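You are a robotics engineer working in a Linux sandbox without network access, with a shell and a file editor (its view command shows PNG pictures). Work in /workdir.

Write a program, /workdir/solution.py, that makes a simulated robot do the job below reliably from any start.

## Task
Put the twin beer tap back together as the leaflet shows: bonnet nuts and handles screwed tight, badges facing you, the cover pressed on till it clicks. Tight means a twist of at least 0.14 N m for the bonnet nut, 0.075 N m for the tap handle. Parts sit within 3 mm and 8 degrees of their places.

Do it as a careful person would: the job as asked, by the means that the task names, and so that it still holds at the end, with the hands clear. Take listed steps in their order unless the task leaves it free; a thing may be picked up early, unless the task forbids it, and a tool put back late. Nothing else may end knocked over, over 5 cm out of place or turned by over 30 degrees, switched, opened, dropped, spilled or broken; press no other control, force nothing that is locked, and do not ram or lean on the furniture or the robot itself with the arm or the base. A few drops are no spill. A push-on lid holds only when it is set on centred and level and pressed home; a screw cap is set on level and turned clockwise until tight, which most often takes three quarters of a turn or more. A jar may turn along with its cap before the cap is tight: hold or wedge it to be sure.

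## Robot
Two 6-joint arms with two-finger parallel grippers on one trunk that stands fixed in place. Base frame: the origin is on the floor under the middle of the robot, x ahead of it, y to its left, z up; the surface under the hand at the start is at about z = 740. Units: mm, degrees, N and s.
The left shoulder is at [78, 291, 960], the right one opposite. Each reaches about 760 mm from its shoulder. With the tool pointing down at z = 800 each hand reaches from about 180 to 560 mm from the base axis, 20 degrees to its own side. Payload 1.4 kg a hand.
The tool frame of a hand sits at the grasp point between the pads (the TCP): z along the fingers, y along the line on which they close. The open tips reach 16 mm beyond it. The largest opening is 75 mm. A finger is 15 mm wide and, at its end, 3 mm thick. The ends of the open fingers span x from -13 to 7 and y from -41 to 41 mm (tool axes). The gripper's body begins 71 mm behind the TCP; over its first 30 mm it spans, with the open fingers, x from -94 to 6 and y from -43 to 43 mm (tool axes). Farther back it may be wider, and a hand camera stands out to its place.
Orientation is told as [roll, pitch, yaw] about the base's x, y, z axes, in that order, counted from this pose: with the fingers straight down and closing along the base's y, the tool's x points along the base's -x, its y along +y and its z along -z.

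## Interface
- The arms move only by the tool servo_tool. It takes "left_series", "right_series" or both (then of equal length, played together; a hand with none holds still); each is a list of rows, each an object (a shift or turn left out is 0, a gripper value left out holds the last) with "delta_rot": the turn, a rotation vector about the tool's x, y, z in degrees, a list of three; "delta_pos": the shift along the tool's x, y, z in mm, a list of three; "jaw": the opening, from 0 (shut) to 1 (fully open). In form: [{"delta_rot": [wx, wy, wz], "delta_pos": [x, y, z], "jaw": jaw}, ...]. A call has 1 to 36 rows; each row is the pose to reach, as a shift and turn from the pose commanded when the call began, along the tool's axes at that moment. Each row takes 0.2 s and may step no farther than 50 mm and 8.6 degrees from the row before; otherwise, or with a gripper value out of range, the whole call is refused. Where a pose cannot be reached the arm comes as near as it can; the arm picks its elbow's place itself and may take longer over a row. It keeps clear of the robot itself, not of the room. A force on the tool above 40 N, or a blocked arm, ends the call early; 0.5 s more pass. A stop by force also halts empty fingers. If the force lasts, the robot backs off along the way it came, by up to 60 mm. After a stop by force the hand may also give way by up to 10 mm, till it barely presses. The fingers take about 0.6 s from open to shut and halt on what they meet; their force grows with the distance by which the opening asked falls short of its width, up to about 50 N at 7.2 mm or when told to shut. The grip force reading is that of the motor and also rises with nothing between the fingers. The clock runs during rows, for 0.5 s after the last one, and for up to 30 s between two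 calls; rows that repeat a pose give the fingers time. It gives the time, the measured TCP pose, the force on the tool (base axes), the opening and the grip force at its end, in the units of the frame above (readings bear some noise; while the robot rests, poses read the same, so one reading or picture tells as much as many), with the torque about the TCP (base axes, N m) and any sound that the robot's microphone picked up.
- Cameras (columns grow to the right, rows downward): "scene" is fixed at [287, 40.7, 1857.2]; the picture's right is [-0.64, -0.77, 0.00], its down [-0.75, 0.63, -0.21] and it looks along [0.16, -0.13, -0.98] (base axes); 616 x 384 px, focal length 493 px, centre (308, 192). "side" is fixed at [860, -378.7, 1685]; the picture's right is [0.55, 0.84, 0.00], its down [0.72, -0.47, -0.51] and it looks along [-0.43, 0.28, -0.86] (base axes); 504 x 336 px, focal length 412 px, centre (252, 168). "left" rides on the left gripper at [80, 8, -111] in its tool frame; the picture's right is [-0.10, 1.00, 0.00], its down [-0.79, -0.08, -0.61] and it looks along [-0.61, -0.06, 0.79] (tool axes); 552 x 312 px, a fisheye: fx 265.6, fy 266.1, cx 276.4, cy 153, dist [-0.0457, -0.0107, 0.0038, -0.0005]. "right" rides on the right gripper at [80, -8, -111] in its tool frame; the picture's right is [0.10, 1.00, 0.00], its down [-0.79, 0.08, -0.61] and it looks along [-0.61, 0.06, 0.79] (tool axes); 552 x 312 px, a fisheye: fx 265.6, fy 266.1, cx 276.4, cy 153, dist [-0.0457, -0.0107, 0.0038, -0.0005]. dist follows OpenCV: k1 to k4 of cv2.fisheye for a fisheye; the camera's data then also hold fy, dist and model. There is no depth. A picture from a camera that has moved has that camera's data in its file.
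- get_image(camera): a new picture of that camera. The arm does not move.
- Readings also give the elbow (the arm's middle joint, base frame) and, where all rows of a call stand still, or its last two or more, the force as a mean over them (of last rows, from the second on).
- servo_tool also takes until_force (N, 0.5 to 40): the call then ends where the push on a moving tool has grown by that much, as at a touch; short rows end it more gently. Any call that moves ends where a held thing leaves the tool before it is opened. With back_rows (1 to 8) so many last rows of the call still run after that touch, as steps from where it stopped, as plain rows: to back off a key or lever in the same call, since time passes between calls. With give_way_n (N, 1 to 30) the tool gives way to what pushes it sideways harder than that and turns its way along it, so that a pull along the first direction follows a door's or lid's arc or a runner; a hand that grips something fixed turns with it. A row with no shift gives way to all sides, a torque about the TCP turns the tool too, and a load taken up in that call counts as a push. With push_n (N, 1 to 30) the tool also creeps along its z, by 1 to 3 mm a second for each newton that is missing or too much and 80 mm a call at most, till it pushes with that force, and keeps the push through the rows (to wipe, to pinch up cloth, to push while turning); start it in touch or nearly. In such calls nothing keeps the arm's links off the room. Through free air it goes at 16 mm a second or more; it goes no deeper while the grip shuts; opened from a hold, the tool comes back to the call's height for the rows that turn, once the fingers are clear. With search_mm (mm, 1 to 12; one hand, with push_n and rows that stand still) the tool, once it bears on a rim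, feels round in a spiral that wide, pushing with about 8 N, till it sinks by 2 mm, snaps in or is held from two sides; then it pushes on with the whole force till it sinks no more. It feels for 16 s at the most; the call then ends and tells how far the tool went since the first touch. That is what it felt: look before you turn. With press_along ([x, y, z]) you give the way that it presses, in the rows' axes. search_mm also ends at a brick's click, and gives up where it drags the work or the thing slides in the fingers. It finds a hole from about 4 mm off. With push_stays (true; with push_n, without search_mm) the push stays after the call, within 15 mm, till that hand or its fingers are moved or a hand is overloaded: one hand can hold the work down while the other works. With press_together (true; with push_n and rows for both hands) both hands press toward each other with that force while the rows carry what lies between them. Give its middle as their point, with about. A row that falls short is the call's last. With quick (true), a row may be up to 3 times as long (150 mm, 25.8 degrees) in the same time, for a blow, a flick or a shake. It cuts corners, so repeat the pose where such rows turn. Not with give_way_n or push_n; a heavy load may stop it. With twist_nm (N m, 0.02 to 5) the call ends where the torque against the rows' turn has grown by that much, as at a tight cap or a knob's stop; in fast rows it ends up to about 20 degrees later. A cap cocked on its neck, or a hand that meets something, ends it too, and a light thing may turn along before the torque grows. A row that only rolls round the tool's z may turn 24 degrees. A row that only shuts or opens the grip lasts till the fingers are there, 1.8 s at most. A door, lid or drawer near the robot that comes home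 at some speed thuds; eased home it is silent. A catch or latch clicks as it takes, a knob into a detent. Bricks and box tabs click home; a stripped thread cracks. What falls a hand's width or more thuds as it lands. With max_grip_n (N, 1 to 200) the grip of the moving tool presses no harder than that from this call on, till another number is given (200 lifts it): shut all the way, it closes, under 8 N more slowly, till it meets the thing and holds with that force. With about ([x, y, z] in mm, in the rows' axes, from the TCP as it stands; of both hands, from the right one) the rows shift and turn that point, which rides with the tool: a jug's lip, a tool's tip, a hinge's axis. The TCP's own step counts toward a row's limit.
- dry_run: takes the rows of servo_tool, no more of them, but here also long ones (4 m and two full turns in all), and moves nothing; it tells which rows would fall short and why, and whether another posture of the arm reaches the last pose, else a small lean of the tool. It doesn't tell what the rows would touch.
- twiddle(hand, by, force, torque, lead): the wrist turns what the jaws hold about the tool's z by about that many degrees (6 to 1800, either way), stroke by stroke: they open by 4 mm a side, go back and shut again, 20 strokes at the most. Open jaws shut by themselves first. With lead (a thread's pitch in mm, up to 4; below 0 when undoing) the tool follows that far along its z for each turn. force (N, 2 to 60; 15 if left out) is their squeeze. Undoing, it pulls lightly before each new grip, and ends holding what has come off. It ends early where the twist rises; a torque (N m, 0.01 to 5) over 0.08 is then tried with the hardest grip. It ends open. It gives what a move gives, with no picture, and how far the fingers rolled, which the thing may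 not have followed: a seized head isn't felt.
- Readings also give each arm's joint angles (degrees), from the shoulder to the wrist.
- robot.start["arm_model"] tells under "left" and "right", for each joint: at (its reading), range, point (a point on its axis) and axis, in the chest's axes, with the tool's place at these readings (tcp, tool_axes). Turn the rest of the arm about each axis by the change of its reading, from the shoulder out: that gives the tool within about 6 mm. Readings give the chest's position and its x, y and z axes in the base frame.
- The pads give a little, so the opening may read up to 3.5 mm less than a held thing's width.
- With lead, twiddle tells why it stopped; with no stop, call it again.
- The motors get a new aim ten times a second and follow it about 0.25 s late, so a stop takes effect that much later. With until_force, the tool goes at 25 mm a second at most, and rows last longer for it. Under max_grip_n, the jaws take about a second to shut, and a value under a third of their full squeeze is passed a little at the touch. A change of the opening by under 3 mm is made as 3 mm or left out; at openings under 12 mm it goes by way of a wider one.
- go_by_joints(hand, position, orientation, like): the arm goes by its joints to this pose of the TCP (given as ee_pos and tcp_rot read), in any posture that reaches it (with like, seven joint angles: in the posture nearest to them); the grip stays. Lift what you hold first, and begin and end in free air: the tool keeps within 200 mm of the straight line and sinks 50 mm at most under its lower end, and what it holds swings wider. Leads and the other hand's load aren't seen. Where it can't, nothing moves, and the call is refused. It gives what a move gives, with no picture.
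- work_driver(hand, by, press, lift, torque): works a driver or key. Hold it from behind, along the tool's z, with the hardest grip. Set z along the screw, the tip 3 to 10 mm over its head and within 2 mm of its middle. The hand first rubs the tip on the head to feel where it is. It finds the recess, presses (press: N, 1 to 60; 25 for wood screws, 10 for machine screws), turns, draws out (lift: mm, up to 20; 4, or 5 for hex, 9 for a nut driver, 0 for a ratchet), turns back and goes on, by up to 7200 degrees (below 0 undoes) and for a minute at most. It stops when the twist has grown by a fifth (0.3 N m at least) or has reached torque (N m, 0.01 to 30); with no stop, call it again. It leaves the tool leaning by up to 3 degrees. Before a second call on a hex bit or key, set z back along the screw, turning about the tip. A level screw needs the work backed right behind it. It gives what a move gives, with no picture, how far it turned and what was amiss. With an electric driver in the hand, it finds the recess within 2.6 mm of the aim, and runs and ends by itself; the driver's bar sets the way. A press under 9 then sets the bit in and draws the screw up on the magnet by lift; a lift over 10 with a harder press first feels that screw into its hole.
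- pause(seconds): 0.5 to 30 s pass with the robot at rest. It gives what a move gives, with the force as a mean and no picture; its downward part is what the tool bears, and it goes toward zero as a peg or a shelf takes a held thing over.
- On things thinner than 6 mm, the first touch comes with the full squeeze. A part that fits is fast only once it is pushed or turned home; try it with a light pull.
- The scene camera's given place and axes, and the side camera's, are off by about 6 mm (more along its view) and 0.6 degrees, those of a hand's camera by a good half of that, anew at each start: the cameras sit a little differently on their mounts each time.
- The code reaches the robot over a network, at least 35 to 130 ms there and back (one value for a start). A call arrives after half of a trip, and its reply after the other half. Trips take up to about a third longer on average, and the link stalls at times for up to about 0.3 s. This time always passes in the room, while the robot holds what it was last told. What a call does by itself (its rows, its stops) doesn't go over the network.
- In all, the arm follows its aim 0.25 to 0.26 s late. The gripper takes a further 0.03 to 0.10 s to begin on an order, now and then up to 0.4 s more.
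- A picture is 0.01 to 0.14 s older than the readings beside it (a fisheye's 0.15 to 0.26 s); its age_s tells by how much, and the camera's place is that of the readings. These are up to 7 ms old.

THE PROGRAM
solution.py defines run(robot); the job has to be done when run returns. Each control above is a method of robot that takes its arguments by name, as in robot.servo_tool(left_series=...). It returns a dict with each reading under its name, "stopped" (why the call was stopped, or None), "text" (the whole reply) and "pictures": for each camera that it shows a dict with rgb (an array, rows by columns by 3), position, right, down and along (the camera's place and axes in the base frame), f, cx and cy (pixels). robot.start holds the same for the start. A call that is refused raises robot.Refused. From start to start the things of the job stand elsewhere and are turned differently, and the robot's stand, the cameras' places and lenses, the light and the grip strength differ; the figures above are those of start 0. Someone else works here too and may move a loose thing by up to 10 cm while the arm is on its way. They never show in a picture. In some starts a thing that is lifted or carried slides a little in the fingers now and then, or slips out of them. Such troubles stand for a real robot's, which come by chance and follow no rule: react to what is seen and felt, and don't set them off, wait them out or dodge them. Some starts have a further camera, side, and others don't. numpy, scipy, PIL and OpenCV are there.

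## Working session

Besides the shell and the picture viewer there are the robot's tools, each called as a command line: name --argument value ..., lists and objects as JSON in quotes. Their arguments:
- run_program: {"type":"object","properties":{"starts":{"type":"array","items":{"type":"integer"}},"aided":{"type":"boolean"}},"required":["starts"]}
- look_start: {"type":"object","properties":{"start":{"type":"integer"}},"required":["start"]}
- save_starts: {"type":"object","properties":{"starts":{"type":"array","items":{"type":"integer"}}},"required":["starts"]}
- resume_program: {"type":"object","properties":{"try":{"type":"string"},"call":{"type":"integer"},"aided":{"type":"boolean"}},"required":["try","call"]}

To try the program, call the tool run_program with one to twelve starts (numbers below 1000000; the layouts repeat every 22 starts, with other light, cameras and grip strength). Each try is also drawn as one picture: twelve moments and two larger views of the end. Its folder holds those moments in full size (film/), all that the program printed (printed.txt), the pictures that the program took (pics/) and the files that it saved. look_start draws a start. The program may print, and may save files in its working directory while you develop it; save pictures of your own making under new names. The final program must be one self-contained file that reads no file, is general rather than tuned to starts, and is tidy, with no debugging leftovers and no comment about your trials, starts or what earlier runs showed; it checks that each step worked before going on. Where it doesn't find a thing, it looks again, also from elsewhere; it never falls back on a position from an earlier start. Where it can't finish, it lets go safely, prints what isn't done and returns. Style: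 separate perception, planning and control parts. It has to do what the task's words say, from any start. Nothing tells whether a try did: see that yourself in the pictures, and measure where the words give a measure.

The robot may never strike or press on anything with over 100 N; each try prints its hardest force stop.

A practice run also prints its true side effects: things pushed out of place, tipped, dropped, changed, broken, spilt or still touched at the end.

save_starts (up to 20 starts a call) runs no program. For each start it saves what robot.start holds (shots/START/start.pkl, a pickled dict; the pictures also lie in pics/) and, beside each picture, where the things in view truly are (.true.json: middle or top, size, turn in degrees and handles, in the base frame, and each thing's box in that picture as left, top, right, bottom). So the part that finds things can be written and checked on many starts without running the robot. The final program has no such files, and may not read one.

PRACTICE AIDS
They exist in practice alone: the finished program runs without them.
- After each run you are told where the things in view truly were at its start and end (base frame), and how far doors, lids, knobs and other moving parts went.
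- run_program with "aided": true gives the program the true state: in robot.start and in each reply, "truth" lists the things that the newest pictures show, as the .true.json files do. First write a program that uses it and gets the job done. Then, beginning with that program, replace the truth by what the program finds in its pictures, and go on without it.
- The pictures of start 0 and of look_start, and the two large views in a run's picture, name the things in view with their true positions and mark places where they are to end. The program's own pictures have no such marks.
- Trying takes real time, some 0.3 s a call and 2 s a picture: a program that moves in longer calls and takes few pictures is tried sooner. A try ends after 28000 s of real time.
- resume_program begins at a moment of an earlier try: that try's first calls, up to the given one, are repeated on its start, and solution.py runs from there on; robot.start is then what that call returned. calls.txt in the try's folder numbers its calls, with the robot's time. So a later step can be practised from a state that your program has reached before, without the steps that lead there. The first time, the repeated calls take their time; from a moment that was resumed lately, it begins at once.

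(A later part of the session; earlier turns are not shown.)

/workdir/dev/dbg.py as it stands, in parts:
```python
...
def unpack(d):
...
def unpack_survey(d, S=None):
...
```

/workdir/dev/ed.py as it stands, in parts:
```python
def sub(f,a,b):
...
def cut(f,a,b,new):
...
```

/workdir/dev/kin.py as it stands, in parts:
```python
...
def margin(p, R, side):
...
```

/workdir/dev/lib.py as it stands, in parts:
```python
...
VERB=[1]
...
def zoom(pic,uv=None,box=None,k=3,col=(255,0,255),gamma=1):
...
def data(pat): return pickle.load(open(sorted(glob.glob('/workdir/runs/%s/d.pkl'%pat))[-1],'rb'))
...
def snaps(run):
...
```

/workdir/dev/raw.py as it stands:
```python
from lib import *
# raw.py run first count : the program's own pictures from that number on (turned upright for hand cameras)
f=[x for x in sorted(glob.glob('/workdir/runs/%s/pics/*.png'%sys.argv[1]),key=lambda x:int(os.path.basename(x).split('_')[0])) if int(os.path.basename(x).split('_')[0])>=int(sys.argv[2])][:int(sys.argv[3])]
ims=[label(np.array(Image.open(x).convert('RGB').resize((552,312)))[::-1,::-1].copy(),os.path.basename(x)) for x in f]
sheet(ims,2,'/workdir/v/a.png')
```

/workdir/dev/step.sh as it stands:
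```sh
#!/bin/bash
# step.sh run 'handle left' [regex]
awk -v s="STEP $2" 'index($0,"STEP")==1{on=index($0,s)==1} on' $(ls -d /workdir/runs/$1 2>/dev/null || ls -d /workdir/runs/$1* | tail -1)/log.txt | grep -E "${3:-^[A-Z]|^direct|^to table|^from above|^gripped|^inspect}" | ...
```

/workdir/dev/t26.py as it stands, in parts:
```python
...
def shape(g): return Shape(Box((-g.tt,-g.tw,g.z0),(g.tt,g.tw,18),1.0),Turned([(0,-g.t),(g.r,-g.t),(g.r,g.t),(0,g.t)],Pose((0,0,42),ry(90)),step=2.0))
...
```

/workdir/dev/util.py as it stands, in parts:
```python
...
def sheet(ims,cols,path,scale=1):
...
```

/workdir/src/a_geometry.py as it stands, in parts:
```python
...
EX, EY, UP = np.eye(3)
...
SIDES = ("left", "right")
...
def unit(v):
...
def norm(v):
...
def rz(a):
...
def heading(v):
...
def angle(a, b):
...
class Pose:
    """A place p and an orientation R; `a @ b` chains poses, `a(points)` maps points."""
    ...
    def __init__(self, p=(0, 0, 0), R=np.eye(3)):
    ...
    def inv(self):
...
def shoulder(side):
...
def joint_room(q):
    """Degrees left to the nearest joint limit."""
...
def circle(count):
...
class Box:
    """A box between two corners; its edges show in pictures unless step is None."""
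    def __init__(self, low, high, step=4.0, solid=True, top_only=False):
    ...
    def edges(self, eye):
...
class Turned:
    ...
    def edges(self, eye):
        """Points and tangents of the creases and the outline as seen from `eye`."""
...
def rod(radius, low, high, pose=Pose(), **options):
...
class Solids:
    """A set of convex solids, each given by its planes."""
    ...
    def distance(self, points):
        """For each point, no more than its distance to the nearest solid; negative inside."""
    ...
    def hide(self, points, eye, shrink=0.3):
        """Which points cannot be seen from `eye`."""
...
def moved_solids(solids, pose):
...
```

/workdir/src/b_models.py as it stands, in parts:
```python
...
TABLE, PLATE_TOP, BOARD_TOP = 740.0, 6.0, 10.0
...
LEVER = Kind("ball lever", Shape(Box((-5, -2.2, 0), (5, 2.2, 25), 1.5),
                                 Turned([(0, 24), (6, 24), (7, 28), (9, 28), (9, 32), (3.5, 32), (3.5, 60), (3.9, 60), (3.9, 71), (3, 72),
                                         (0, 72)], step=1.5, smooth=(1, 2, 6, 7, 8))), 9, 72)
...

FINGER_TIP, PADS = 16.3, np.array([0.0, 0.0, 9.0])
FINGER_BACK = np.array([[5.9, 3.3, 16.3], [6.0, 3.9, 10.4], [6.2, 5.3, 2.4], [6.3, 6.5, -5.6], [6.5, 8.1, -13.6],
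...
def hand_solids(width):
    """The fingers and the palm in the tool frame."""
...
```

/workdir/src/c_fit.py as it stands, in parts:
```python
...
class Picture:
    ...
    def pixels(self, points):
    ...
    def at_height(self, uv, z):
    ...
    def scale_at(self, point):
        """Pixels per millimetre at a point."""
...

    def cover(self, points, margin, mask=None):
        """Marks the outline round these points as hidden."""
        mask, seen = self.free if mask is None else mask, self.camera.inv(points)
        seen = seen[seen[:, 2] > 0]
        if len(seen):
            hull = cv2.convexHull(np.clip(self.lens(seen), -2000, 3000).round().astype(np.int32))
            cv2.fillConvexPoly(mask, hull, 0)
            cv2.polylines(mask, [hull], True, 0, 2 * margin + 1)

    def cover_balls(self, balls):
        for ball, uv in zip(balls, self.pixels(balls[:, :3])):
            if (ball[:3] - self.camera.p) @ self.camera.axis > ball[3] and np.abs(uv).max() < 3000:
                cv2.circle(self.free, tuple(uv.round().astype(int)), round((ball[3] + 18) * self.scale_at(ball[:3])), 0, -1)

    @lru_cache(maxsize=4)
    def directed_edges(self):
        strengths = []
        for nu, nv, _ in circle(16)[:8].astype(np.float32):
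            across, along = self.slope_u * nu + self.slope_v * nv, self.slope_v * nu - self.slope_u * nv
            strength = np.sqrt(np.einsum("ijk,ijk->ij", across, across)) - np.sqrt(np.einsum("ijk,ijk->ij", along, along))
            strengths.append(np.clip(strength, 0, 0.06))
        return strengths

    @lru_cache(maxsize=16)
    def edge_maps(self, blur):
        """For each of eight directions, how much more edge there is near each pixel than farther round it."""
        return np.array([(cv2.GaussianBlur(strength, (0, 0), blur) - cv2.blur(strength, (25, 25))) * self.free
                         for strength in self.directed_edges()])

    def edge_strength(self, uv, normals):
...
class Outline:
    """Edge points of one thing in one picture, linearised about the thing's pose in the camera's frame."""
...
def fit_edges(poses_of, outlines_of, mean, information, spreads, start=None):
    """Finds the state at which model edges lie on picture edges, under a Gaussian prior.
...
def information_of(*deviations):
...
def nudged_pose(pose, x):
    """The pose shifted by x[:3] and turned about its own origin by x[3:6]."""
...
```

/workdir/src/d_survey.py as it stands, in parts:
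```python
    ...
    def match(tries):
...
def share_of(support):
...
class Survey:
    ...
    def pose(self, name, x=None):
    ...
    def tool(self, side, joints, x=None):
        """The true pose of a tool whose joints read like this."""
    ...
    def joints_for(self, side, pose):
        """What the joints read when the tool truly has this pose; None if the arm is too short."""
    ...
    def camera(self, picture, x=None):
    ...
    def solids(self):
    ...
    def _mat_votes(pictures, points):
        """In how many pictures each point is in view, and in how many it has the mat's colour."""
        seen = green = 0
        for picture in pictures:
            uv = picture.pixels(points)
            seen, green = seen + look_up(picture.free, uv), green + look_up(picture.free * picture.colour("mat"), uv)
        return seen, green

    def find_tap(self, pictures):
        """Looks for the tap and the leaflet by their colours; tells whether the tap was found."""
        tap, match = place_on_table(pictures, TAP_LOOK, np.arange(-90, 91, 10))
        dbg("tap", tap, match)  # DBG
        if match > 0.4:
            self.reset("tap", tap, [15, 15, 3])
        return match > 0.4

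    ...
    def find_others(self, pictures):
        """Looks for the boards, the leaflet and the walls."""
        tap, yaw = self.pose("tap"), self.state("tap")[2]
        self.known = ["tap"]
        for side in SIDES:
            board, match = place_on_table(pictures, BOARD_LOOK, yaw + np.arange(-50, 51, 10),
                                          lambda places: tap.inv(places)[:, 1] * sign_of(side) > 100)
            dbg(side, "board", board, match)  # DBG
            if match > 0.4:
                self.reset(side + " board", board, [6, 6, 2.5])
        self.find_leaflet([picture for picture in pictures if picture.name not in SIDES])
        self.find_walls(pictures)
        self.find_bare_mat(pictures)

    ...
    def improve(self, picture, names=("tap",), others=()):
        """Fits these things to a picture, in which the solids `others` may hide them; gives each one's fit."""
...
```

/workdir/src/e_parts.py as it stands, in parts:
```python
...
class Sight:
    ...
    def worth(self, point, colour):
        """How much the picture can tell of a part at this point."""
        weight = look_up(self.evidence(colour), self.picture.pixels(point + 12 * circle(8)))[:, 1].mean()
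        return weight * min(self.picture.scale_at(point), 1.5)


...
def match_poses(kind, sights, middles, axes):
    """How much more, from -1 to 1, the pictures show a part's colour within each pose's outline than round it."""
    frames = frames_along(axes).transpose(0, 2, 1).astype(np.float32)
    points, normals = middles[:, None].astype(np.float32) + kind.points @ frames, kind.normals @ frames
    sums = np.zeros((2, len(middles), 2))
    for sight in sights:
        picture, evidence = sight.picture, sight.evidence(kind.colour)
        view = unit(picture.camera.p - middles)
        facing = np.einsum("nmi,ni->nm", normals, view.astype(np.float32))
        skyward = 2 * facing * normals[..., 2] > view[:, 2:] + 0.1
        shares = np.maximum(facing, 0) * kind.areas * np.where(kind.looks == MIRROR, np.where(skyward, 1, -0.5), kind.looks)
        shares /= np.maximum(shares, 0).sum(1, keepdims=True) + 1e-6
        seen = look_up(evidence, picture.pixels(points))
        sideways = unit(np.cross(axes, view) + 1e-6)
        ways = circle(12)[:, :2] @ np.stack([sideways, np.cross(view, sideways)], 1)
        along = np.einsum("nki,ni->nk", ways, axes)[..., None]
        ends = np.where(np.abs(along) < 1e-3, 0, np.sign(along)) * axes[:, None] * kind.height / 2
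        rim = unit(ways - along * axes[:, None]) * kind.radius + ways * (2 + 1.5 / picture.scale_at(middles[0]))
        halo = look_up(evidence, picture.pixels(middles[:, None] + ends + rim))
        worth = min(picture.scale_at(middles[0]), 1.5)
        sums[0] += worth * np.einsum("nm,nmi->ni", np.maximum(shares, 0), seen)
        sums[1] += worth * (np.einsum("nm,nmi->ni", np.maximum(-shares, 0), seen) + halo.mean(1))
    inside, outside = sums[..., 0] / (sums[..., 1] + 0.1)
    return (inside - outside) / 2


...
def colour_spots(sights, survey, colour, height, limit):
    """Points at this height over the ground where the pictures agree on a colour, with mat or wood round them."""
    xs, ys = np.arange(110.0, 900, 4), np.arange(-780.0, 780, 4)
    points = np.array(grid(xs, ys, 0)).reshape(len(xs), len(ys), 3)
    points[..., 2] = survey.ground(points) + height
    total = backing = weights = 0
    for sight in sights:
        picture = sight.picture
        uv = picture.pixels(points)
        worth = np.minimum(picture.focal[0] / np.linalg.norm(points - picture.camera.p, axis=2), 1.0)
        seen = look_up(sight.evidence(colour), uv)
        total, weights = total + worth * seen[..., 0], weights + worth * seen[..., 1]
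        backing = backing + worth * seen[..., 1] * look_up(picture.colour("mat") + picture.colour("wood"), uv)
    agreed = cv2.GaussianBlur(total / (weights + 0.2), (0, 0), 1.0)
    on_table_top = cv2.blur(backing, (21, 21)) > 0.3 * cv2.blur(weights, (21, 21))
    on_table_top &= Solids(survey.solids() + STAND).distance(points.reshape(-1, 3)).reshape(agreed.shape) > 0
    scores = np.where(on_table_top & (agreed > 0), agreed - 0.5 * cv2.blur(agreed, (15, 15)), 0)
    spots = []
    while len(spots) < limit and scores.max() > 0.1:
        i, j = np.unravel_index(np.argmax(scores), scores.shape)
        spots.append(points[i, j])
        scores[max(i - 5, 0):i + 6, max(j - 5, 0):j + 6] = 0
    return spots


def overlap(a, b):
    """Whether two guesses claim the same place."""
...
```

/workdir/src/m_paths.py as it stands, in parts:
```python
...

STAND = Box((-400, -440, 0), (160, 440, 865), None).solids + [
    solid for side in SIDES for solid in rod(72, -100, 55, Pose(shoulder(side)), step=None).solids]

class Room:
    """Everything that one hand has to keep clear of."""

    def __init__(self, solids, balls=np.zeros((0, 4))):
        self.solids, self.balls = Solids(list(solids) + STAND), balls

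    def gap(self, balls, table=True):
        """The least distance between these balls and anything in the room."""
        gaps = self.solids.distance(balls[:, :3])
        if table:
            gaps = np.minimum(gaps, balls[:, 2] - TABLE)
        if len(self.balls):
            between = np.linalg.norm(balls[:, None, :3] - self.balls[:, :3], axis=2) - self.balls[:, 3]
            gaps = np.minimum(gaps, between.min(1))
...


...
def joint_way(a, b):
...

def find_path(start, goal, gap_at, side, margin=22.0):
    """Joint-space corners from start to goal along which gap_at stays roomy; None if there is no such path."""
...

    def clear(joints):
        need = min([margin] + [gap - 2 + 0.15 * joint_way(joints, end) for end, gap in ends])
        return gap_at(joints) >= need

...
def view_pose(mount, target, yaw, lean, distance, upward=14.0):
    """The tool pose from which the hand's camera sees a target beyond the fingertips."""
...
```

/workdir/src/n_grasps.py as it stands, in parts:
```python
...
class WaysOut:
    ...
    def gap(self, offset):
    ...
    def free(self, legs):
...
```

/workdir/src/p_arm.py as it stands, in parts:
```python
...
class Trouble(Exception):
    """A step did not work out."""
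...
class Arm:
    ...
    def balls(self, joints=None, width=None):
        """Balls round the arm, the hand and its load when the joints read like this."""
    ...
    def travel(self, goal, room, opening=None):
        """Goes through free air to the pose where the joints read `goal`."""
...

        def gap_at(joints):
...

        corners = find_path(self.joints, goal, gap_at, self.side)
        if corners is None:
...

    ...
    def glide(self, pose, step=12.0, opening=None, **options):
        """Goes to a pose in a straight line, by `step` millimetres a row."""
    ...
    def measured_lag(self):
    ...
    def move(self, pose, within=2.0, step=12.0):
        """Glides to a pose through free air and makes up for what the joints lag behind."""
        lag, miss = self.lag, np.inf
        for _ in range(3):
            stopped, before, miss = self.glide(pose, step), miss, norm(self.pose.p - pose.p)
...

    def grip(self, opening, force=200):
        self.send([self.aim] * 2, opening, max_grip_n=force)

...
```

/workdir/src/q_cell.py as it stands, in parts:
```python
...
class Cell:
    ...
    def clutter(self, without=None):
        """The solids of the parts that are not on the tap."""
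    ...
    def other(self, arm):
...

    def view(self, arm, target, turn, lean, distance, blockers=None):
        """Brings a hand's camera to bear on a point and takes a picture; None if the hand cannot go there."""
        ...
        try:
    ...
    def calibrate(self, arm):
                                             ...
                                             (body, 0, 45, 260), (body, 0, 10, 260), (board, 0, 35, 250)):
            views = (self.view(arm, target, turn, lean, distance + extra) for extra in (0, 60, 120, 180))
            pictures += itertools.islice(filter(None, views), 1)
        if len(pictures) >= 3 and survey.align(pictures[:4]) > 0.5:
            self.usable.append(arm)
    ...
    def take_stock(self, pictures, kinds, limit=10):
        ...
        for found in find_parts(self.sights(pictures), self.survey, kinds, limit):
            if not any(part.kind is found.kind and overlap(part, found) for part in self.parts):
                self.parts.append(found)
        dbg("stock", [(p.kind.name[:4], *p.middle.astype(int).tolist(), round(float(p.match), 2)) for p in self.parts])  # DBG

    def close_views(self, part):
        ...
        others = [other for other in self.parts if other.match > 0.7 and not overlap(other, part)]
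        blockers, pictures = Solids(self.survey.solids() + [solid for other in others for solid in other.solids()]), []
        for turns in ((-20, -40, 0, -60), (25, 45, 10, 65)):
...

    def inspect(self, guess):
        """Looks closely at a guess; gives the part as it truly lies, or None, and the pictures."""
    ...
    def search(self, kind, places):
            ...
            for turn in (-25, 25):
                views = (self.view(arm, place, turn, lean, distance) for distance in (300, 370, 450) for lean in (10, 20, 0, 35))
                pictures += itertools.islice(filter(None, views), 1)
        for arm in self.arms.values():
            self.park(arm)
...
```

View /workdir/v/a.png

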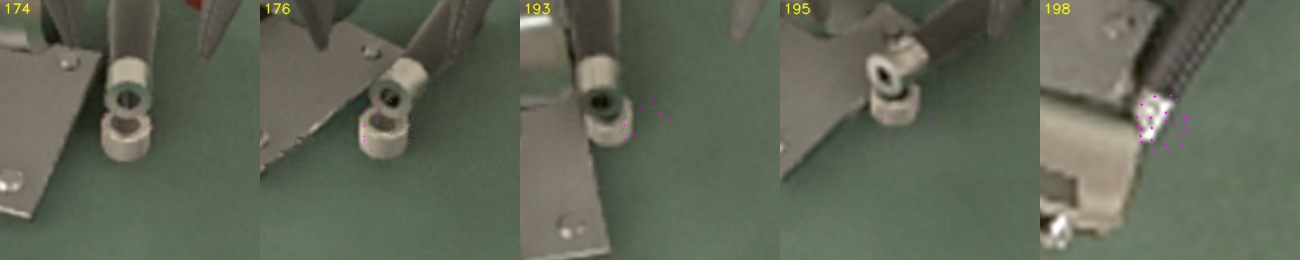

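```bash
cd /workdir; dev/step.sh 055_start18 'seat ring left' '^T|^SLID' 100 | sed -n 3,32p; dev/step.sh 055_start5 'seat ring left' '^T|^SLID' 100 | sed -n 3,18p; for r in 050 051 052 055; do echo -n "$r: "; for d in runs/${r}_start*; do awk '/^STEP/{if(k~/seat|cover/)printf "%s%d ",substr(k,1,1),n; k=$2;n=0}/^TRY edge/{n++}END{printf "| "}' $d/log.txt; done; echo; done
```

```text
T 25 H fit 0.72 off [-95.6,202.3,-53.7] tilt 1 F [0,1,-2] true -54.2 t1 e-t [3,0,0]
T 26 H fit 0.67 off [2.8,0.7,21.0] tilt 0 F [0,-2,1] true 20.8 t1 e-t [3,0,0]
TRY edge seat ring 0 0
T 27 H fit 0.70 off [0.9,0.9,8.5] tilt 8 F [3,1,0] true 6.8 t8 e-t [2,0,1]
T 28 H fit 0.69 off [1.4,1.1,5.1] tilt 1 F [-3,-3,5] true 4.8 t1 e-t [2,0,0]
TRY edge seat ring 0 0
T 29 H fit 0.69 off [1.1,0.7,10.3] tilt 8 F [4,3,-1] true 8.8 t8 e-t [3,0,0]
T 30 H fit 0.67 off [1.1,0.9,5.1] tilt 1 F [-6,-3,7] true 4.8 t1 e-t [2,0,0]
TRY edge seat ring 1.2 0
T 31 H fit 0.71 off [2.1,1.6,9.8] tilt 8 F [6,4,-1] true 8.8 t8 e-t [3,0,0]
T 32 H fit 0.70 off [2.2,1.6,5.1] tilt 1 F [-3,-2,4] true 4.8 t1 e-t [2,0,0]
TRY edge seat ring -1.2 0
T 33 H fit 0.71 off [0.1,0.3,9.3] tilt 8 F [2,1,1] true 7.8 t8 e-t [3,0,0]
T 34 H fit 0.70 off [1.3,1.2,5.1] tilt 1 F [-6,-3,7] true 4.8 t1 e-t [2,0,0]
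TRY edge seat ring 0 1
T 35 H fit 0.70 off [2.4,1.6,9.1] tilt 8 F [4,3,-1] true 6.8 t8 e-t [3,0,0]
T 36 H fit 0.68 off [1.2,1.0,5.1] tilt 1 F [-5,-3,5] true 4.8 t1 e-t [2,0,0]
TRY edge seat ring 0 -1
T 37 H fit 0.70 off [3.2,1.4,9.7] tilt 8 F [6,3,-1] true 6.8 t8 e-t [3,0,1]
T 38 H fit 0.67 off [1.1,0.8,5.1] tilt 1 F [-5,-3,6] true 4.8 t1 e-t [2,0,0]
TRY edge seat ring 2.4 0
T 39 H fit 0.69 off [4.5,1.7,9.8] tilt 8 F [5,2,-1] true 7.8 t8 e-t [3,1,0]
T 40 H fit 0.69 off [2.3,1.6,5.1] tilt 1 F [-5,-2,4] true 4.8 t1 e-t [2,0,0]
TRY edge seat ring -2.4 0
T 41 H fit 0.71 off [0.0,0.5,11.0] tilt 8 F [5,3,-1] true 8.8 t8 e-t [3,0,0]
T 42 H fit 0.62 off [-0.2,-0.3,0.2] tilt 1 F [-4,-2,1] true -0.2 t1 e-t [3,0,0]
T 43 - fit 0.77 off [-0.7,-0.6,0.5] tilt 2 F [0,0,-2] true -0.2 t0 e-t [2,-1,1]
T 15 H fit 0.71 off [-112.7,-138.7,-52.0] tilt 1 F [0,-1,-4] true -52.2 t0 e-t [-7,1,0]
T 16 H fit 0.60 off [-0.9,0.5,23.1] tilt 0 F [-6,-3,-1] true 21.8 t0 e-t [-7,1,1]
TRY edge seat ring 0 0
T 17 H fit 0.63 off [1.4,1.5,8.1] tilt 8 F [3,1,-1] true 5.8 t7 e-t [-7,0,0]
T 18 H fit 0.67 off [1.2,1.0,5.6] tilt 1 F [-7,-3,7] true 4.8 t1 e-t [-8,0,1]
TRY edge seat ring 0 0
T 19 H fit 0.61 off [0.8,-0.8,7.9] tilt 7 F [5,3,0] true 5.8 t7 e-t [-8,0,1]
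T 20 H fit 0.64 off [0.9,1.2,9.0] tilt 8 F [5,3,0] true 6.8 t8 e-t [-8,0,1]
T 21 H fit 0.68 off [2.9,1.9,5.5] tilt 1 F [-5,-3,6] true 4.8 t1 e-t [-7,0,1]
TRY edge seat ring 1.2 0
T 22 H fit 0.59 off [3.0,0.6,7.6] tilt 8 F [4,3,0] true 5.8 t8 e-t [-8,1,1]
T 23 H fit 0.67 off [3.3,1.9,5.5] tilt 1 F [-5,-4,5] true 4.8 t1 e-t [-8,0,1]
TRY edge seat ring -1.2 0
T 24 H fit 0.60 off [1.2,-1.6,8.8] tilt 8 F [6,4,0] true 5.8 t7 e-t [-8,0,1]
T 25 H fit 0.59 off [2.2,-0.7,9.1] tilt 8 F [0,0,-1] true 6.8 t8 e-t [-8,0,0]
T 26 H fit 0.67 off [-0.6,0.8,1.5] tilt 0 F [-5,-4,0] true 0.8 t1 e-t [-8,0,1]
050: c1 s1 s1 | c2 s1 s4 | | c2 s4 s4 | c1 s1 s1 | c4 s3 s1 | 
051: | | | | 
052: c1 s1 s8 | c2 s6 s1 | c2 s1 s1 | c1 s4 s1 | c8 s2 s1 | c3 s1 s2 | 
055: | | | c6 s8 s1 | c2 s4 | c1 s4 s1 | 
```

```bash
cd /workdir; cat > /tmp/a.py <<'E'
import glob,re,collections
R=collections.defaultdict(lambda:[0,0])
for f in glob.glob('/workdir/runs/05[0-5]*/log.txt')+glob.glob('/workdir/runs/04[5-9]*/log.txt'):
    L=[l for l in open(f) if l.startswith(('TRY edge','STEP','TROUBLE','TRY lower','CHECK','from above'))]
    for a,b in zip(L,L[1:]):
        if a.startswith('TRY edge'):
            w=a.split();k=(' '.join(w[2:-2]),w[-2],w[-1]);R[k][1]+=1;R[k][0]+=not b.startswith(('TRY edge','TROUBLE'))
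for k in sorted(R):print(k,R[k])
E
python3 /tmp/a.py | awk '{printf "%s; ", $0}' | tr -d "'"; echo; dev/step.sh 055_start18 'friction ring right' '^[A-Z]|^inspect|^gripped|^refind' 130 | tail -22
```

```text
(, cover, 2.5) [1, 4]; (, handle, 0.5) [0, 2]; (, handle, 1.5) [0, 2]; (, handle, 2.5) [3, 7]; (, handle, 3.5) [0, 2]; (, handle, 4.5) [0, 2]; (badge, 0, 0) [11, 11]; (ball, lever, 2.5) [2, 2]; (ball lever, 0, 0) [26, 26]; (cover, -1.2, 0) [1, 3]; (cover, -2.4, 0) [1, 1]; (cover, 0, -1) [1, 2]; (cover, 0, 0) [10, 23]; (cover, 0, 1) [0, 2]; (cover, 1.2, 0) [1, 4]; (cover, 2.4, 0) [0, 1]; (friction ring, -1.2, -1) [1, 1]; (friction ring, -1.2, 0) [2, 3]; (friction ring, -2.4, 0) [0, 1]; (friction ring, 0, -1) [0, 1]; (friction ring, 0, 0) [18, 33]; (friction ring, 0, 1) [0, 1]; (friction ring, 1.2, 0) [2, 5]; (friction ring, 1.2, 1) [0, 1]; (friction ring, 2.4, 0) [0, 1]; (handle, 0, 0) [14, 20]; (handle, 1.2, 0) [1, 1]; (seat, ring, 2.5) [2, 2]; (seat ring, -1.2, 0) [6, 9]; (seat ring, -2.4, 0) [2, 2]; (seat ring, 0, -1) [1, 3]; (seat ring, 0, 0) [17, 39]; (seat ring, 0, 1) [0, 3]; (seat ring, 1.2, 0) [1, 10]; (seat ring, 2.4, 0) [0, 2]; 
T 95 - fit 0.77 off [127.1,-38.8,-103.5] tilt 91 F [-9,0,1] true -116.8 t90 e-t [2,0,0] ([1,1],0)
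T 96 - fit 0.76 off [126.9,-38.6,-103.4] tilt 91 F [-2,0,1] true -116.8 t90 e-t [2,0,0] ([1,1],0)
gripped 20.0 20.6
SLID
T 97 H fit 0.76 off [125.8,-37.0,-58.5] tilt 87 F [4,-1,-1] true -69.8 t90 e-t [3,2,0] ([1,1],0)
SLID
T 98 H fit 0.84 off [2.5,-2.7,54.5] tilt 4 F [0,0,1] true 55.2 t6 e-t [2,1,-2] ([1,1],0)
TRY edge friction ring 0 0
T 99 H fit 0.83 off [1.3,-1.1,39.8] tilt 0 F [-1,0,2] true 41.2 t2 e-t [2,1,-2] ([1,1],0)
T 100 H fit 0.84 off [2.6,-0.1,35.2] tilt 1 F [0,0,2] true 37.2 t1 e-t [1,1,-2] ([1,1],1)
T 101 H fit 0.83 off [2.7,2.9,34.8] tilt 2 F [3,-1,2] true 37.2 t1 e-t [2,1,-3] ([1,1],2)
TRY lower friction ring 2.0 1
T 102 H fit 0.82 off [7.7,8.6,35.6] tilt 9 F [-4,2,12] true 36.2 t8 e-t [2,2,-2] ([1,1],8)
TRY lower friction ring 2.0 4
T 103 H fit 0.83 off [7.9,9.2,35.8] tilt 10 F [-1,-1,14] true 36.2 t9 e-t [1,2,-2] ([1,1],9)
TRY lower friction ring 2.0 7
T 104 H fit 0.83 off [10.4,10.3,35.6] tilt 11 F [2,-4,14] true 35.2 t9 e-t [2,2,-2] ([1,1],10)
TRY lower friction ring 2.0 7
T 105 H fit 0.84 off [9.9,10.6,35.5] tilt 11 F [4,-2,16] true 35.2 t9 e-t [2,2,-3] ([1,1],10)
T 106 - fit 0.11 off [9.9,10.6,35.5] tilt 11 F [0,0,-2] true 0.2 t0 e-t [11,-130,35] ([0,1],0)
refind [0.45,0.34]
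T 107 - fit 0.45 off [-0.2,0.3,-1.1] tilt 3 F [-1,1,-1] true -113.8 t0 e-t [19,-62,113] ([-1,1],0)
```

```bash
cd /workdir; cat > /tmp/a.py <<'E'
import glob,re,collections
R=collections.defaultdict(list)
for f in sorted(glob.glob('/workdir/runs/05[0-5]*/log.txt')):
    prev=None
    for l in open(f):
        m=re.match(r'T (\d+) (.{5,6}) ([H-]) fit ([\d.]+) off \[(.*?)\] tilt (\d+).*?(true ([-\d.]+) t(\d+) e-t \[(.*?)\])?( \(|$)',l)
        if not m: continue
        off=[float(x) for x in m[5].split(',')]
        if prev=='H' and m[3]=='-' and abs(off[0])<15 and abs(off[1])<15:
            e=[float(x) for x in m[10].split(',')] if m[10] else [99]
            R[m[2]].append(m[4][1:]+('' if max(map(abs,e))<12 else '?'))
        prev=m[3]
for k in R:print(k,' '.join(sorted(R[k])))
E
python3 /tmp/a.py; grep -h refind runs/05[2-5]*/log.txt
```

```text
cover .59 .65 .69 .69 .69 .69 .71 .71 .73 .76 .77 .77 .78 .78
seat r .62 .65 .65 .68 .70 .71 .72 .72 .73 .75 .76 .76 .77 .77 .77 .79 .79 .79 .79 .80 .81 .81 .81 .81 .82 .82 .82
ball l .54 .54 .54? .55 .55 .56 .56 .56 .57 .57 .57 .59 .59 .61 .61 .62 .62 .62 .62 .62 .62 .63 .63 .64 .67 .70
fricti .11? .65 .70 .72 .73 .74 .74 .74 .74 .74 .74 .75 .75 .76 .76 .76 .77 .77 .79 .79 .80 .81 .85
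bonnet .44 .56 .57 .59 .60 .60 .62 .62 .62 .63 .64 .65 .65 .65 .68 .68 .68 .69 .69
handle .73 .74 .75 .75 .75 .77 .77 .77 .77 .78 .79? .80 .82
badge .68 .73 .74 .74 .75 .76 .76 .76 .77 .78 .78
refind [0.45, 0.34]
refind [0.73, 0.68]
refind [0.61, 0.46]
```

```bash
cd /workdir
cat > /tmp/a.py <<'E'
from lib import *
VERB[0]=0
ims=[]
for run in ['055_start18','055_start7','052_start10','052_start4','050_start13','050_start17']:
    L=[d for d in snaps(run) if d['kind']=='ball lever' and d['held']]
    firsts=[d for a,d in zip([None]+L,L) if a is None or d['no']-a['no']>1]
    for d in firsts:
        p=unpack(d['pic']);seen=Pose(*d['seen']);P=p.camera@seen
        hand=Solids(moved_solids(hand_solids(p.width),p.tool))
        out=[]
        for spin in range(0,180,20):
            Q=P@Pose(R=rz(spin))
            def poses_of(x): return [p.camera.inv@nudged_pose(Q,x)]
            def outl(x,poses):
                pts,t=LEVER.shape.edges(poses[0],np.zeros(3));k=~hand.hide(nudged_pose(Q,x)(pts),p.camera.p,1.0)&(pts[:,2]<23)
                return [Outline(p,pts[k],t[k],poses[0],masked=False)]
            x,_,s=fit_edges(poses_of,outl,np.zeros(6),information_of([.3]*3,[.3]*3),(1.5,1,.8))
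            out.append(share_of(s))
        print(run,d['no'],round(angle(p.tool.axis,-P.axis)),np.round(out,2))
        uv=p.pixels(P((0,0,25)));ims.append(zoom(p,None,(uv[0]-25,uv[1]-35,uv[0]+25,uv[1]+35),3,gamma=.75)[::-1,::-1].copy())
sheet(ims,6,'/workdir/v/a.png')
E
rm -f v/a.png; dev/py /tmp/a.py; cat dev/x6.py
```

```text
055_start18 54 29 [0.75 0.48 0.68 0.64 0.51 0.5  0.57 0.61 0.43]
055_start18 63 9 [0.63 0.19 0.3  0.19 0.03 0.06 0.17 0.24 0.39]
055_start7 34 39 [0.72 0.39 0.5  0.54 0.47 0.39 0.61 0.48 0.54]
055_start7 43 11 [0.63 0.19 0.25 0.19 0.02 0.02 0.2  0.29 0.32]
052_start10 45 28 [0.6  0.37 0.25 0.37 0.03 0.16 0.28 0.44 0.62]
052_start10 54 20 [0.58 0.3  0.44 0.43 0.26 0.32 0.33 0.42 0.39]
052_start4 33 16 [0.51 0.24 0.21 0.2  0.18 0.1  0.26 0.27 0.33]
052_start4 41 39 [0.76 0.48 0.48 0.57 0.44 0.35 0.55 0.62 0.37]
050_start13 26 40 [0.67 0.5  0.32 0.49 0.28 0.24 0.45 0.64 0.75]
050_start13 35 20 [0.69 0.43 0.31 0.3  0.04 0.04 0.3  0.25 0.46]


def run(robot):
    s = int(open('/workdir/dev/x6.txt').read())
    J = restore(robot, '052_start%d/cp_13.pkl' % s); C = J.cell; S = C.survey; tap = S.pose('tap')
    spots = {(LEVER, 'left'): (-190, 120, 0), (LEVER, 'right'): (-60, -10, 0), (BADGE, 'left'): (-250, 210, -25), (BADGE, 'right'): (-170, -150, 25)}
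    for (kind, side), (x, y, tilt) in spots.items():
        part = min((p for p in C.parts if p.kind is kind), key=lambda p: -tap.inv(p.middle)[1] * sign_of(side))
        route = Routes(S, SIDES, Room(S.solids() + C.clutter(part)), part, side).best(False)
        K = Carry(C, part, route, False); K.take([])
        goal = Pose(tap((x, y, 125 if x > -100 else 70)), ry(tilt) @ K.seat.R)
        try: K.arm.travel(K.arm.joints_for(K.tool_for(goal)), C.room(K.arm))
        except Trouble as e: print(kind.name, e)
        K.arm.grip(75); K.arm.load = np.zeros((0, 4)); S.hand_over(None); C.park(K.arm)
    fixed = [C.picture(c) for c in C.fixed_cameras]
    for p in fixed: S.improve(p, S.known)
    truth = C.robot.truth; out = []
    for t in truth:
        if 'badge' in t['name'] or 'lever' in t['name']:
            print(t)
            pics = C.close_views(Part(COVER, Pose(np.array(t['centre']) - 7 * UP)))
            out.append((t, [pack(p) for p in pics]))
    pickle.dump(dict(survey=pack_survey(S), fixed=[pack(p) for p in fixed], truth=truth, parts=out), open('d.pkl', 'wb'))Traceback (most recent call last):
  File "/tmp/a.py", line 5, in <module>
    L=[d for d in snaps(run) if d['kind']=='ball lever' and d['held']]
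                  ~~~~~^^^^^
  File "/workdir/dev/lib.py", line 55, in snaps
    with open((glob.glob('/workdir/runs/%s/snaps.pkl'%run) or sorted(glob.glob('/workdir/runs/%s*/snaps.pkl'%run)))[-1],'rb') as f:
              ~~~~~~~~~~~~~~~~~~~~~~~~~~~~~~~~~~~~~~~~~~~~~~~~~~~~~~~~~~~~~~~~~~~~~~~~~~~~~~~~~~~~~~~~~~~~~~~~~~~~~^^^^
IndexError: list index out of range
```

View /workdir/v/a.png

```text
The path /workdir/v/a.png does not exist. Please provide a valid path.
```

```bash
cd /workdir; cat > /tmp/a.py <<'E'
from lib import *
ims=[]
for run in ('053_start10','054_start10'):
    D=data(run);S=unpack_survey(D['survey'])
    for t,pics in D['parts']:
        print(t['name'],t['centre'],t['tilt'],t.get('yaw'),len(pics))
        for d in pics:
            p=unpack(d);c=np.array(t['centre']);uv=p.pixels(c);r=55*p.scale_at(c)
            ims.append(cv2.resize(zoom(p,None,(uv[0]-r,uv[1]-r,uv[0]+r,uv[1]+r),90/r,gamma=.8),(180,180))[::-1,::-1].copy())
sheet(ims,6,'/workdir/v/a.png')
E
rm -f v/a.png; dev/py /tmp/a.py
```

```text
ball lever [625.0, 319.0, 788.0] 0 -77.0 2
beer badge [518.0, 61.0, 749.0] 98 -93.0 2
ball lever [441.0, -208.0, 788.0] 0 -101.0 2
water badge [234.0, -80.0, 744.0] 90 -68.0 2
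ball lever [399.0, 83.0, 748.0] 97 -180.0 2
beer badge [163.0, 207.0, 744.0] 90 40.0 0
ball lever [440.0, -208.0, 788.0] 0 -101.0 2
water badge [544.0, -55.0, 754.0] 94 -18.0 2
```

View /workdir/v/a.png

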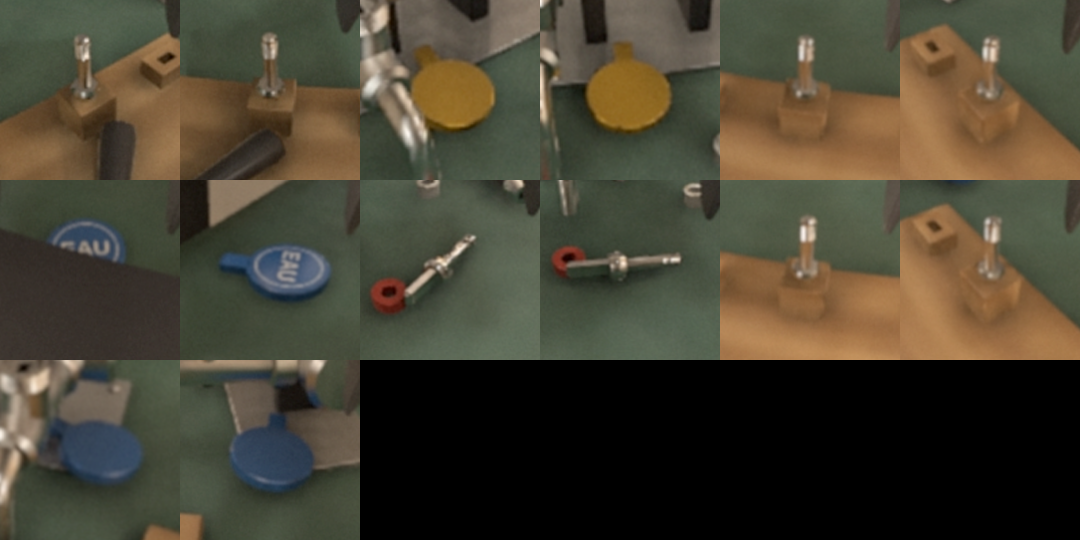

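```bash
cd /workdir; for f in runs/0[3-5]*/log.txt; do awk -v f=$(basename $(dirname $f)) '/^STEP/{s=$2" "$3} /^gripped/{n=0;g++} /send/{n++} /left the tool/{print f, s, "pick#"g, "call+"n, $3"rows", $5,$6,$7} /^SLID/{printf "   slid %s %s pick#%d call+%d\n", f, s, g, n}' $f; done | grep -v slid; echo; for f in runs/05[0-5]*/log.txt; do echo -n "$(basename $(dirname $f) | sed s/_start/:/) g$(grep -c ^gripped $f) s$(grep -c ^SLID $f) d$(grep -c 'left the tool' $f); "; done
```

```text
047_start9 bonnet nut pick#8 call+57 19rows [512.9, 38.2, 868.5]
050_start13 handle left pick#10 call+2 29rows [647.5, -13.7, 930.7]
050_start6 bonnet nut pick#9 call+2 28rows [303.5, -61.4, 837.1]
052_start10 bonnet nut pick#10 call+4 10rows [269.9, 2.3, 794.2]
052_start10 bonnet nut pick#12 call+1 5rows [262.2, -4.7, 805.4]
052_start10 handle left pick#15 call+3 31rows [490.2, 34.9, 956.7]
055_start18 bonnet nut pick#10 call+1 5rows [393.7, -371.3, 821.0]

050:13 g10 s4 d1; 050:14 g13 s1 d0; 050:17 g0 s0 d0; 050:2 g14 s7 d0; 050:6 g11 s1 d1; 050:9 g13 s4 d0; 051:1 g0 s0 d0; 051:18 g1 s0 d0; 051:3 g0 s0 d0; 051:7 g1 s0 d0; 052:1 g6 s0 d0; 052:10 g24 s9 d3; 052:18 g7 s0 d0; 052:4 g14 s4 d0; 052:5 g7 s5 d0; 052:6 g10 s4 d0; 053:10 g4 s0 d0; 054:10 g4 s0 d0; 055:1 g0 s0 d0; 055:12 g0 s0 d0; 055:16 g0 s0 d0; 055:18 g16 s4 d1; 055:5 g3 s0 d0; 055:7 g8 s0 d0; 
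```

```bash
cd /workdir; for f in runs/05[0-5]*/log.txt; do awk -v f=$(basename $(dirname $f) | sed s/_start/:/) '/^STEP/{if(o)print f,s,o; o="";s=substr($2,1,3)} /^STROKE/{o=o sprintf(" %d",$3*100); t=$2} /^RESISTS/{gsub(/0\./,"");gsub(/RESISTS |,/,"");o=o" R@"int(t)$0} END{if(o)print f,s,o}' $f; done | cut -c1-175
```

```text
050:13 bon  6 4 6 -3 R@368[09 03 09 08] 21 13 4 5 6 10 28 R@1081[11 56 4 2] 21
050:13 bon  7 5 7 10 3 6 8 7 -22 R@1065[36 21 27 49] 22
050:14 bon  7 3 7 11 6 7 7 11 22 R@1072[33 48 35 12] 22
050:14 bon  10 6 9 5 8 9 10 8 21 R@1070[29 5 39 25] 24
050:14 han  7 5 6 9 6 6 6 10 10 27 R@1191[08 22 23 16] 21
050:14 han  8 4 2 7 8 5 5 4 10 18 R@1196[18 26 23 22] 2
050:2 bon  -7 R@36[08 06 04 07] 23 8 5 6 13 5 6 2 8 27 R@1107[58 32 12 56] 21
050:2 bon  10 8 10 7 7 7 7 5 15 46 R@1188[35 22 46 48] 22
050:2 han  6 8 5 9 2 5 5 1 10 6 6 6 18 8 R@1191[05 06 19 25] 21
050:2 han  10 5 8 5 10 7 10 6 7 26 R@1195[04 09 2 25] 22
050:6 bon  7 -3 9 8 10 8 5 12 6 10 11 22 R@1073[31 5 56 48] 23
050:6 bon  6 8 4 8 8 7 9 6 -22 R@1069[27 2 6 49] 22
050:6 han  4 7 5 6 11 4 9 10 2 5 10 4 8 9 7 10 7 10 23 R@1130[1 24 23 25] 22
050:9 bon  5 -4 3 8 7 11 4 7 19 R@1072[35 63 52 28] 21
050:9 bon  11 9 6 8 5 8 9 2 -20 R@1062[29 12 4 5] 23
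050:9 han  8 8 7 2 10 5 7 8 6 7 8 5 28 R@1162[19 3 22 24] 22
050:9 han  5 7 8 8 4 2 7 7 8 5 8 7 17 9 R@1190[05 23 23 29] 22
052:10 bon  0 6 5 6 6 5 9 4 -25 R@1065[4 38 14 55 41] 2
052:10 bon  6 12 13 7 8 9 7 16 16 47 R@1187[29 43 6] 24
052:10 han  10 6 5 5 7 8 8 8 7 7 7 3 41 R@1159[07 07 29 32] 22
052:10 han  7 6 11 7 9 7 7 7 8 0 7 8 41 R@1161[16 38 4] 22
052:4 bon  2 5 11 7 6 8 2 4 18 R@1069[27 29 44] 2
052:4 bon  3 3 4 4 8 8 3 7 -20 R@1063[28 25 13 55 38] 19
052:4 han  2 5 6 5 7 8 2 7 5 31 R@1194[02 16 19 37 31] 2
052:4 han  2 8 5 9 4 4 5 10 9 26 R@1191[06 25 15 39 34] 2
052:6 bon  11 13 9 7 8 9 9 7 3 9 10 22 R@1072[24 47 47] 24
055:18 bon  4 -6 R@187[03 06 06 06 08 02] 23 4 6 11 6 4 -5 R@858[07 04 08 04 07 08] 19 -16 R@968[4 27 08 53 35] 19
055:18 bon  6 8 4 4 7 5 9 7 26 R@1072[3 46 33] 22
055:18 han  6 14 7 6 11 8 5 10 4 6 6 9 30 R@1156[05 32 25] 22
055:18 han  6 4 6 4 6 6 1 7 8 28 R@1192[06 09 23 31] 21
055:7 bon  8 11 11 6 10 6 7 4 11 21 R@1191[35 44 23] 23
```

```bash
cd /workdir; cp -r src /tmp/src_055; cat dev/ed.py; cat > /tmp/e.py <<'E'
from ed import *
# --- perception
sub('c_fit','''    def cover(self, points, margin, mask=None):''','''    def clarity(self, points):
        """How well colours show at these points on the table: from near by, and not at a grazing angle."""
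        offsets = self.camera.p - points
        return np.minimum(self.focal[0] / np.linalg.norm(offsets, axis=-1), 1.5) * np.minimum(1.5 * unit(offsets)[..., 2] ** 2, 1)

    def cover(self, points, margin, mask=None):''')
sub('c_fit','''    def cover_balls(self, balls):''','''    def cover_solids(self, solids):
        """Marks the pixels at which these solids stand before what lies on the table."""
        v, u = np.mgrid[4:self.free.shape[0]:8, 4:self.free.shape[1]:8]
        hidden = solids.hide(self.at_height(np.dstack([u, v]), TABLE + 40).reshape(-1, 3), self.camera.p)
        self.free[cv2.resize(np.float32(hidden.reshape(u.shape)), self.free.shape[::-1]) > 0] = 0

    def cover_balls(self, balls):''')
sub('e_parts','return weight * min(self.picture.scale_at(point), 1.5)','return weight * self.picture.clarity(point)')
sub('e_parts','worth = min(picture.scale_at(middles[0]), 1.5)','worth = picture.clarity(middles[0])')
sub('e_parts','inside, outside = sums[..., 0] / (sums[..., 1] + 0.1)','inside, outside = sums[..., 0] / (sums[..., 1] + 0.07)')
sub('e_parts','''        uv = picture.pixels(points)
        worth = np.minimum(picture.focal[0] / np.linalg.norm(points - picture.camera.p, axis=2), 1.0)
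''','''        uv, worth = picture.pixels(points), np.minimum(picture.clarity(points), 1.0)
''')
sub('e_parts','total / (weights + 0.2)','total / (weights + 0.15)')
sub('e_parts','''    on_table_top &= Solids(survey.solids() + STAND).distance(points.reshape(-1, 3)).reshape(agreed.shape) > 0
''','''    on_table_top &= Solids(survey.solids() + stand(0)).distance(points.reshape(-1, 3)).reshape(agreed.shape) > 0
    on_table_top &= np.hypot(points[..., 0] - shoulder("left")[0], np.abs(points[..., 1]) - shoulder("left")[1]) < 780
''')
cut('m_paths','STAND = Box','class Room:','')
sub('m_paths','''    def __init__(self, solids, balls=np.zeros((0, 4))):
        self.solids, self.balls = Solids(list(solids) + STAND), balls
''','''    def __init__(self, solids, balls=np.zeros((0, 4))):
        self.solids, self.balls = Solids(list(solids) + stand(16)), balls
''')
sub('b_models','''FINGER_TIP, PADS = 16.3''','''@lru_cache
def stand(margin):
    """The solids of the robot's own trunk and shoulders, grown by a margin."""
    shoulders = [rod(72 + margin, -100, 55 + margin, Pose(shoulder(side)), step=None).solids[0] for side in SIDES]
    return Box((-400, -440 - margin, 0), (160 + margin, 440 + margin, 865 + margin), None).solids + shoulders


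FINGER_TIP, PADS = 16.3''')
sub('m_paths','''def find_path(start, goal, gap_at, side, margin=22.0):''','''def find_path(start, goal, gap_at, side, margin):''')
sub('m_paths','gap - 2 + 0.15 * joint_way(joints, end)','gap - 2 + margin / 150 * joint_way(joints, end)')
sub('p_arm','corners = find_path(self.joints, goal, gap_at, self.side)','corners = find_path(self.joints, goal, gap_at, self.side, 22.0) or find_path(self.joints, goal, gap_at, self.side, 9.0)')
cut('p_arm','''        lag, miss = self.lag, np.inf
''','''    def grip(self''','''        lag, miss = self.lag, np.zeros(3)
        for _ in range(3):
            stopped, before, miss = self.glide(pose, step), miss, self.pose.p - pose.p
            if stopped or norm(miss) > 6 and miss @ before > 0.7 * before @ before > 25:
                self.lag = lag
                self.glide(self.pose)
                raise Trouble("the %s hand met something" % self.side)
            self.lag = self.lag + (self.measured_lag() - self.lag) * (1.0 if norm(miss) > 5 and miss @ before >= 0 else 0.5)
            if norm(miss) < within:
                break

''')
# --- views
sub('q_cell','''        for side in SIDES:
            if side != camera:
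''','''        picture.cover_solids(Solids(stand(0)))
        for side in SIDES:
            if side != camera:
''')
cut('q_cell','    def view(self','    def find_tap','''    def views(self, arm, target, choices, blockers=()):
        """A list with one picture of a point, or with none, from the best (turn, lean, distance) that the hand can reach."""
        mount, bearing, room = self.survey.mounts[arm.side], heading(target - shoulder(arm.side)), self.room(arm)
        blockers, points = Solids(stand(16) + list(blockers)), target + 3 * UP + 10 * circle(6)
        tools = [view_pose(mount, target, bearing + turn, lean, distance) for turn, lean, distance in choices]
        for hidden, tool in sorted(((blockers.hide(points, tool(mount.p)).sum() // 2, tool) for tool in tools), key=first):
            joints = self.survey.joints_for(arm.side, tool)
            if hidden < 3 and joint_room(joints) >= 3 and room.gap(arm.balls(joints)) >= 20:
                with suppress(NoWay):
                    arm.travel(joints, room)
                    return [self.picture(arm.side)]
        return []

''')
sub('q_cell','''            views = (self.view(arm, target, turn, lean, distance + extra) for extra in (0, 60, 120, 180))
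            pictures += itertools.islice(filter(None, views), 1)
''','''            pictures += self.views(arm, target, [(turn, lean, distance + extra) for extra in (0, 60, 120, 180)])
''')
cut('q_cell','''        blockers, pictures = Solids(self.survey.solids()''','''    def inspect''','''        blockers, pictures = self.survey.solids() + [solid for other in others for solid in other.solids()], []
        for turns in ((-20, -40, 0, -60), (25, 45, 10, 65)):
            choices = [(turn, lean, distance) for distance in (220, 290, 380) for lean in (20, 30, 10, 40, 50, 0) for turn in turns]
            pictures += self.views(arm, part.middle, choices, blockers)
        for picture in pictures:
            self.survey.improve(picture, self.survey.known, self.clutter())
        return pictures

''')
sub('q_cell','''                views = (self.view(arm, place, turn, lean, distance) for distance in (300, 370, 450) for lean in (10, 20, 0, 35))
                pictures += itertools.islice(filter(None, views), 1)
''','''                pictures += self.views(arm, place, itertools.product([turn, 2 * turn], (10, 20, 0, 35), (300, 370, 450)))
''')
sub('q_cell','''            if not any(part.kind is found.kind and overlap(part, found) for part in self.parts):
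                self.parts.append(found)
''','''            known = [part for part in self.parts if part.kind is found.kind and overlap(part, found)]
            if all(0 < part.match < found.match for part in known):
                self.parts = [part for part in self.parts if part not in known] + [found]
''')
E
dev/py /tmp/e.py; grep -n "STAND" src/*.py dev/*.py | cut -c1-120
```

```text
def sub(f,a,b):
    f='/workdir/src/'+f if '/' not in f else f
    s=open(f).read(); assert s.count(a)==1,(f,s.count(a),a); open(f,'w').write(s.replace(a,b))
def cut(f,a,b,new):
    "replace from a up to (not including) b; b None = to the end"
    f='/workdir/src/'+f if '/' not in f else f
    s=open(f).read(); assert s.count(a)==1,(f,s.count(a),a); i=s.index(a); j=len(s) if b is None else s.index(b,i); open(f,'w').write(s[:i]+new+s[j:])
src/e_parts.py:160:    on_table_top &= Solids(survey.solids() + STAND).distance(points.reshape(-1, 3)).reshape(agreed.sh
src/m_paths.py:42:STAND = Box((-400, -440, 0), (160, 440, 865), None).solids + [
src/m_paths.py:50:        self.solids, self.balls = Solids(list(solids) + STAND), ballsTraceback (most recent call last):
  File "/tmp/e.py", line 3, in <module>
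    sub('c_fit','''    def cover(self, points, margin, mask=None):''','''    def clarity(self, points):
    ~~~^^^^^^^^^^^^^^^^^^^^^^^^^^^^^^^^^^^^^^^^^^^^^^^^^^^^^^^^^^^^^^^^^^^^^^^^^^^^^^^^^^^^^^^^^^^^^^^^
            """How well colours show at these points on the table: from near by, and not at a grazing angle."""
            ^^^^^^^^^^^^^^^^^^^^^^^^^^^^^^^^^^^^^^^^^^^^^^^^^^^^^^^^^^^^^^^^^^^^^^^^^^^^^^^^^^^^^^^^^^^^^^^^^^^
    ...<2 lines>...
    
    
        def cover(self, points, margin, mask=None):''')
        ^^^^^^^^^^^^^^^^^^^^^^^^^^^^^^^^^^^^^^^^^^^^^^^
  File "/workdir/dev/ed.py", line 3, in sub
    s=open(f).read(); assert s.count(a)==1,(f,s.count(a),a); open(f,'w').write(s.replace(a,b))
      ~~~~^^^
FileNotFoundError: [Errno 2] No such file or directory: '/workdir/src/c_fit'
```

```bash
cd /workdir; sed -i "s#f='/workdir/src/'+f if '/' not in f else f#f='/workdir/src/'+f.replace('.py','')+'.py' if '/' not in f else f#" dev/ed.py; dev/py /tmp/e.py; grep -n "STAND" src/*.py | cut -c1-120
```

```text
(no output)
```

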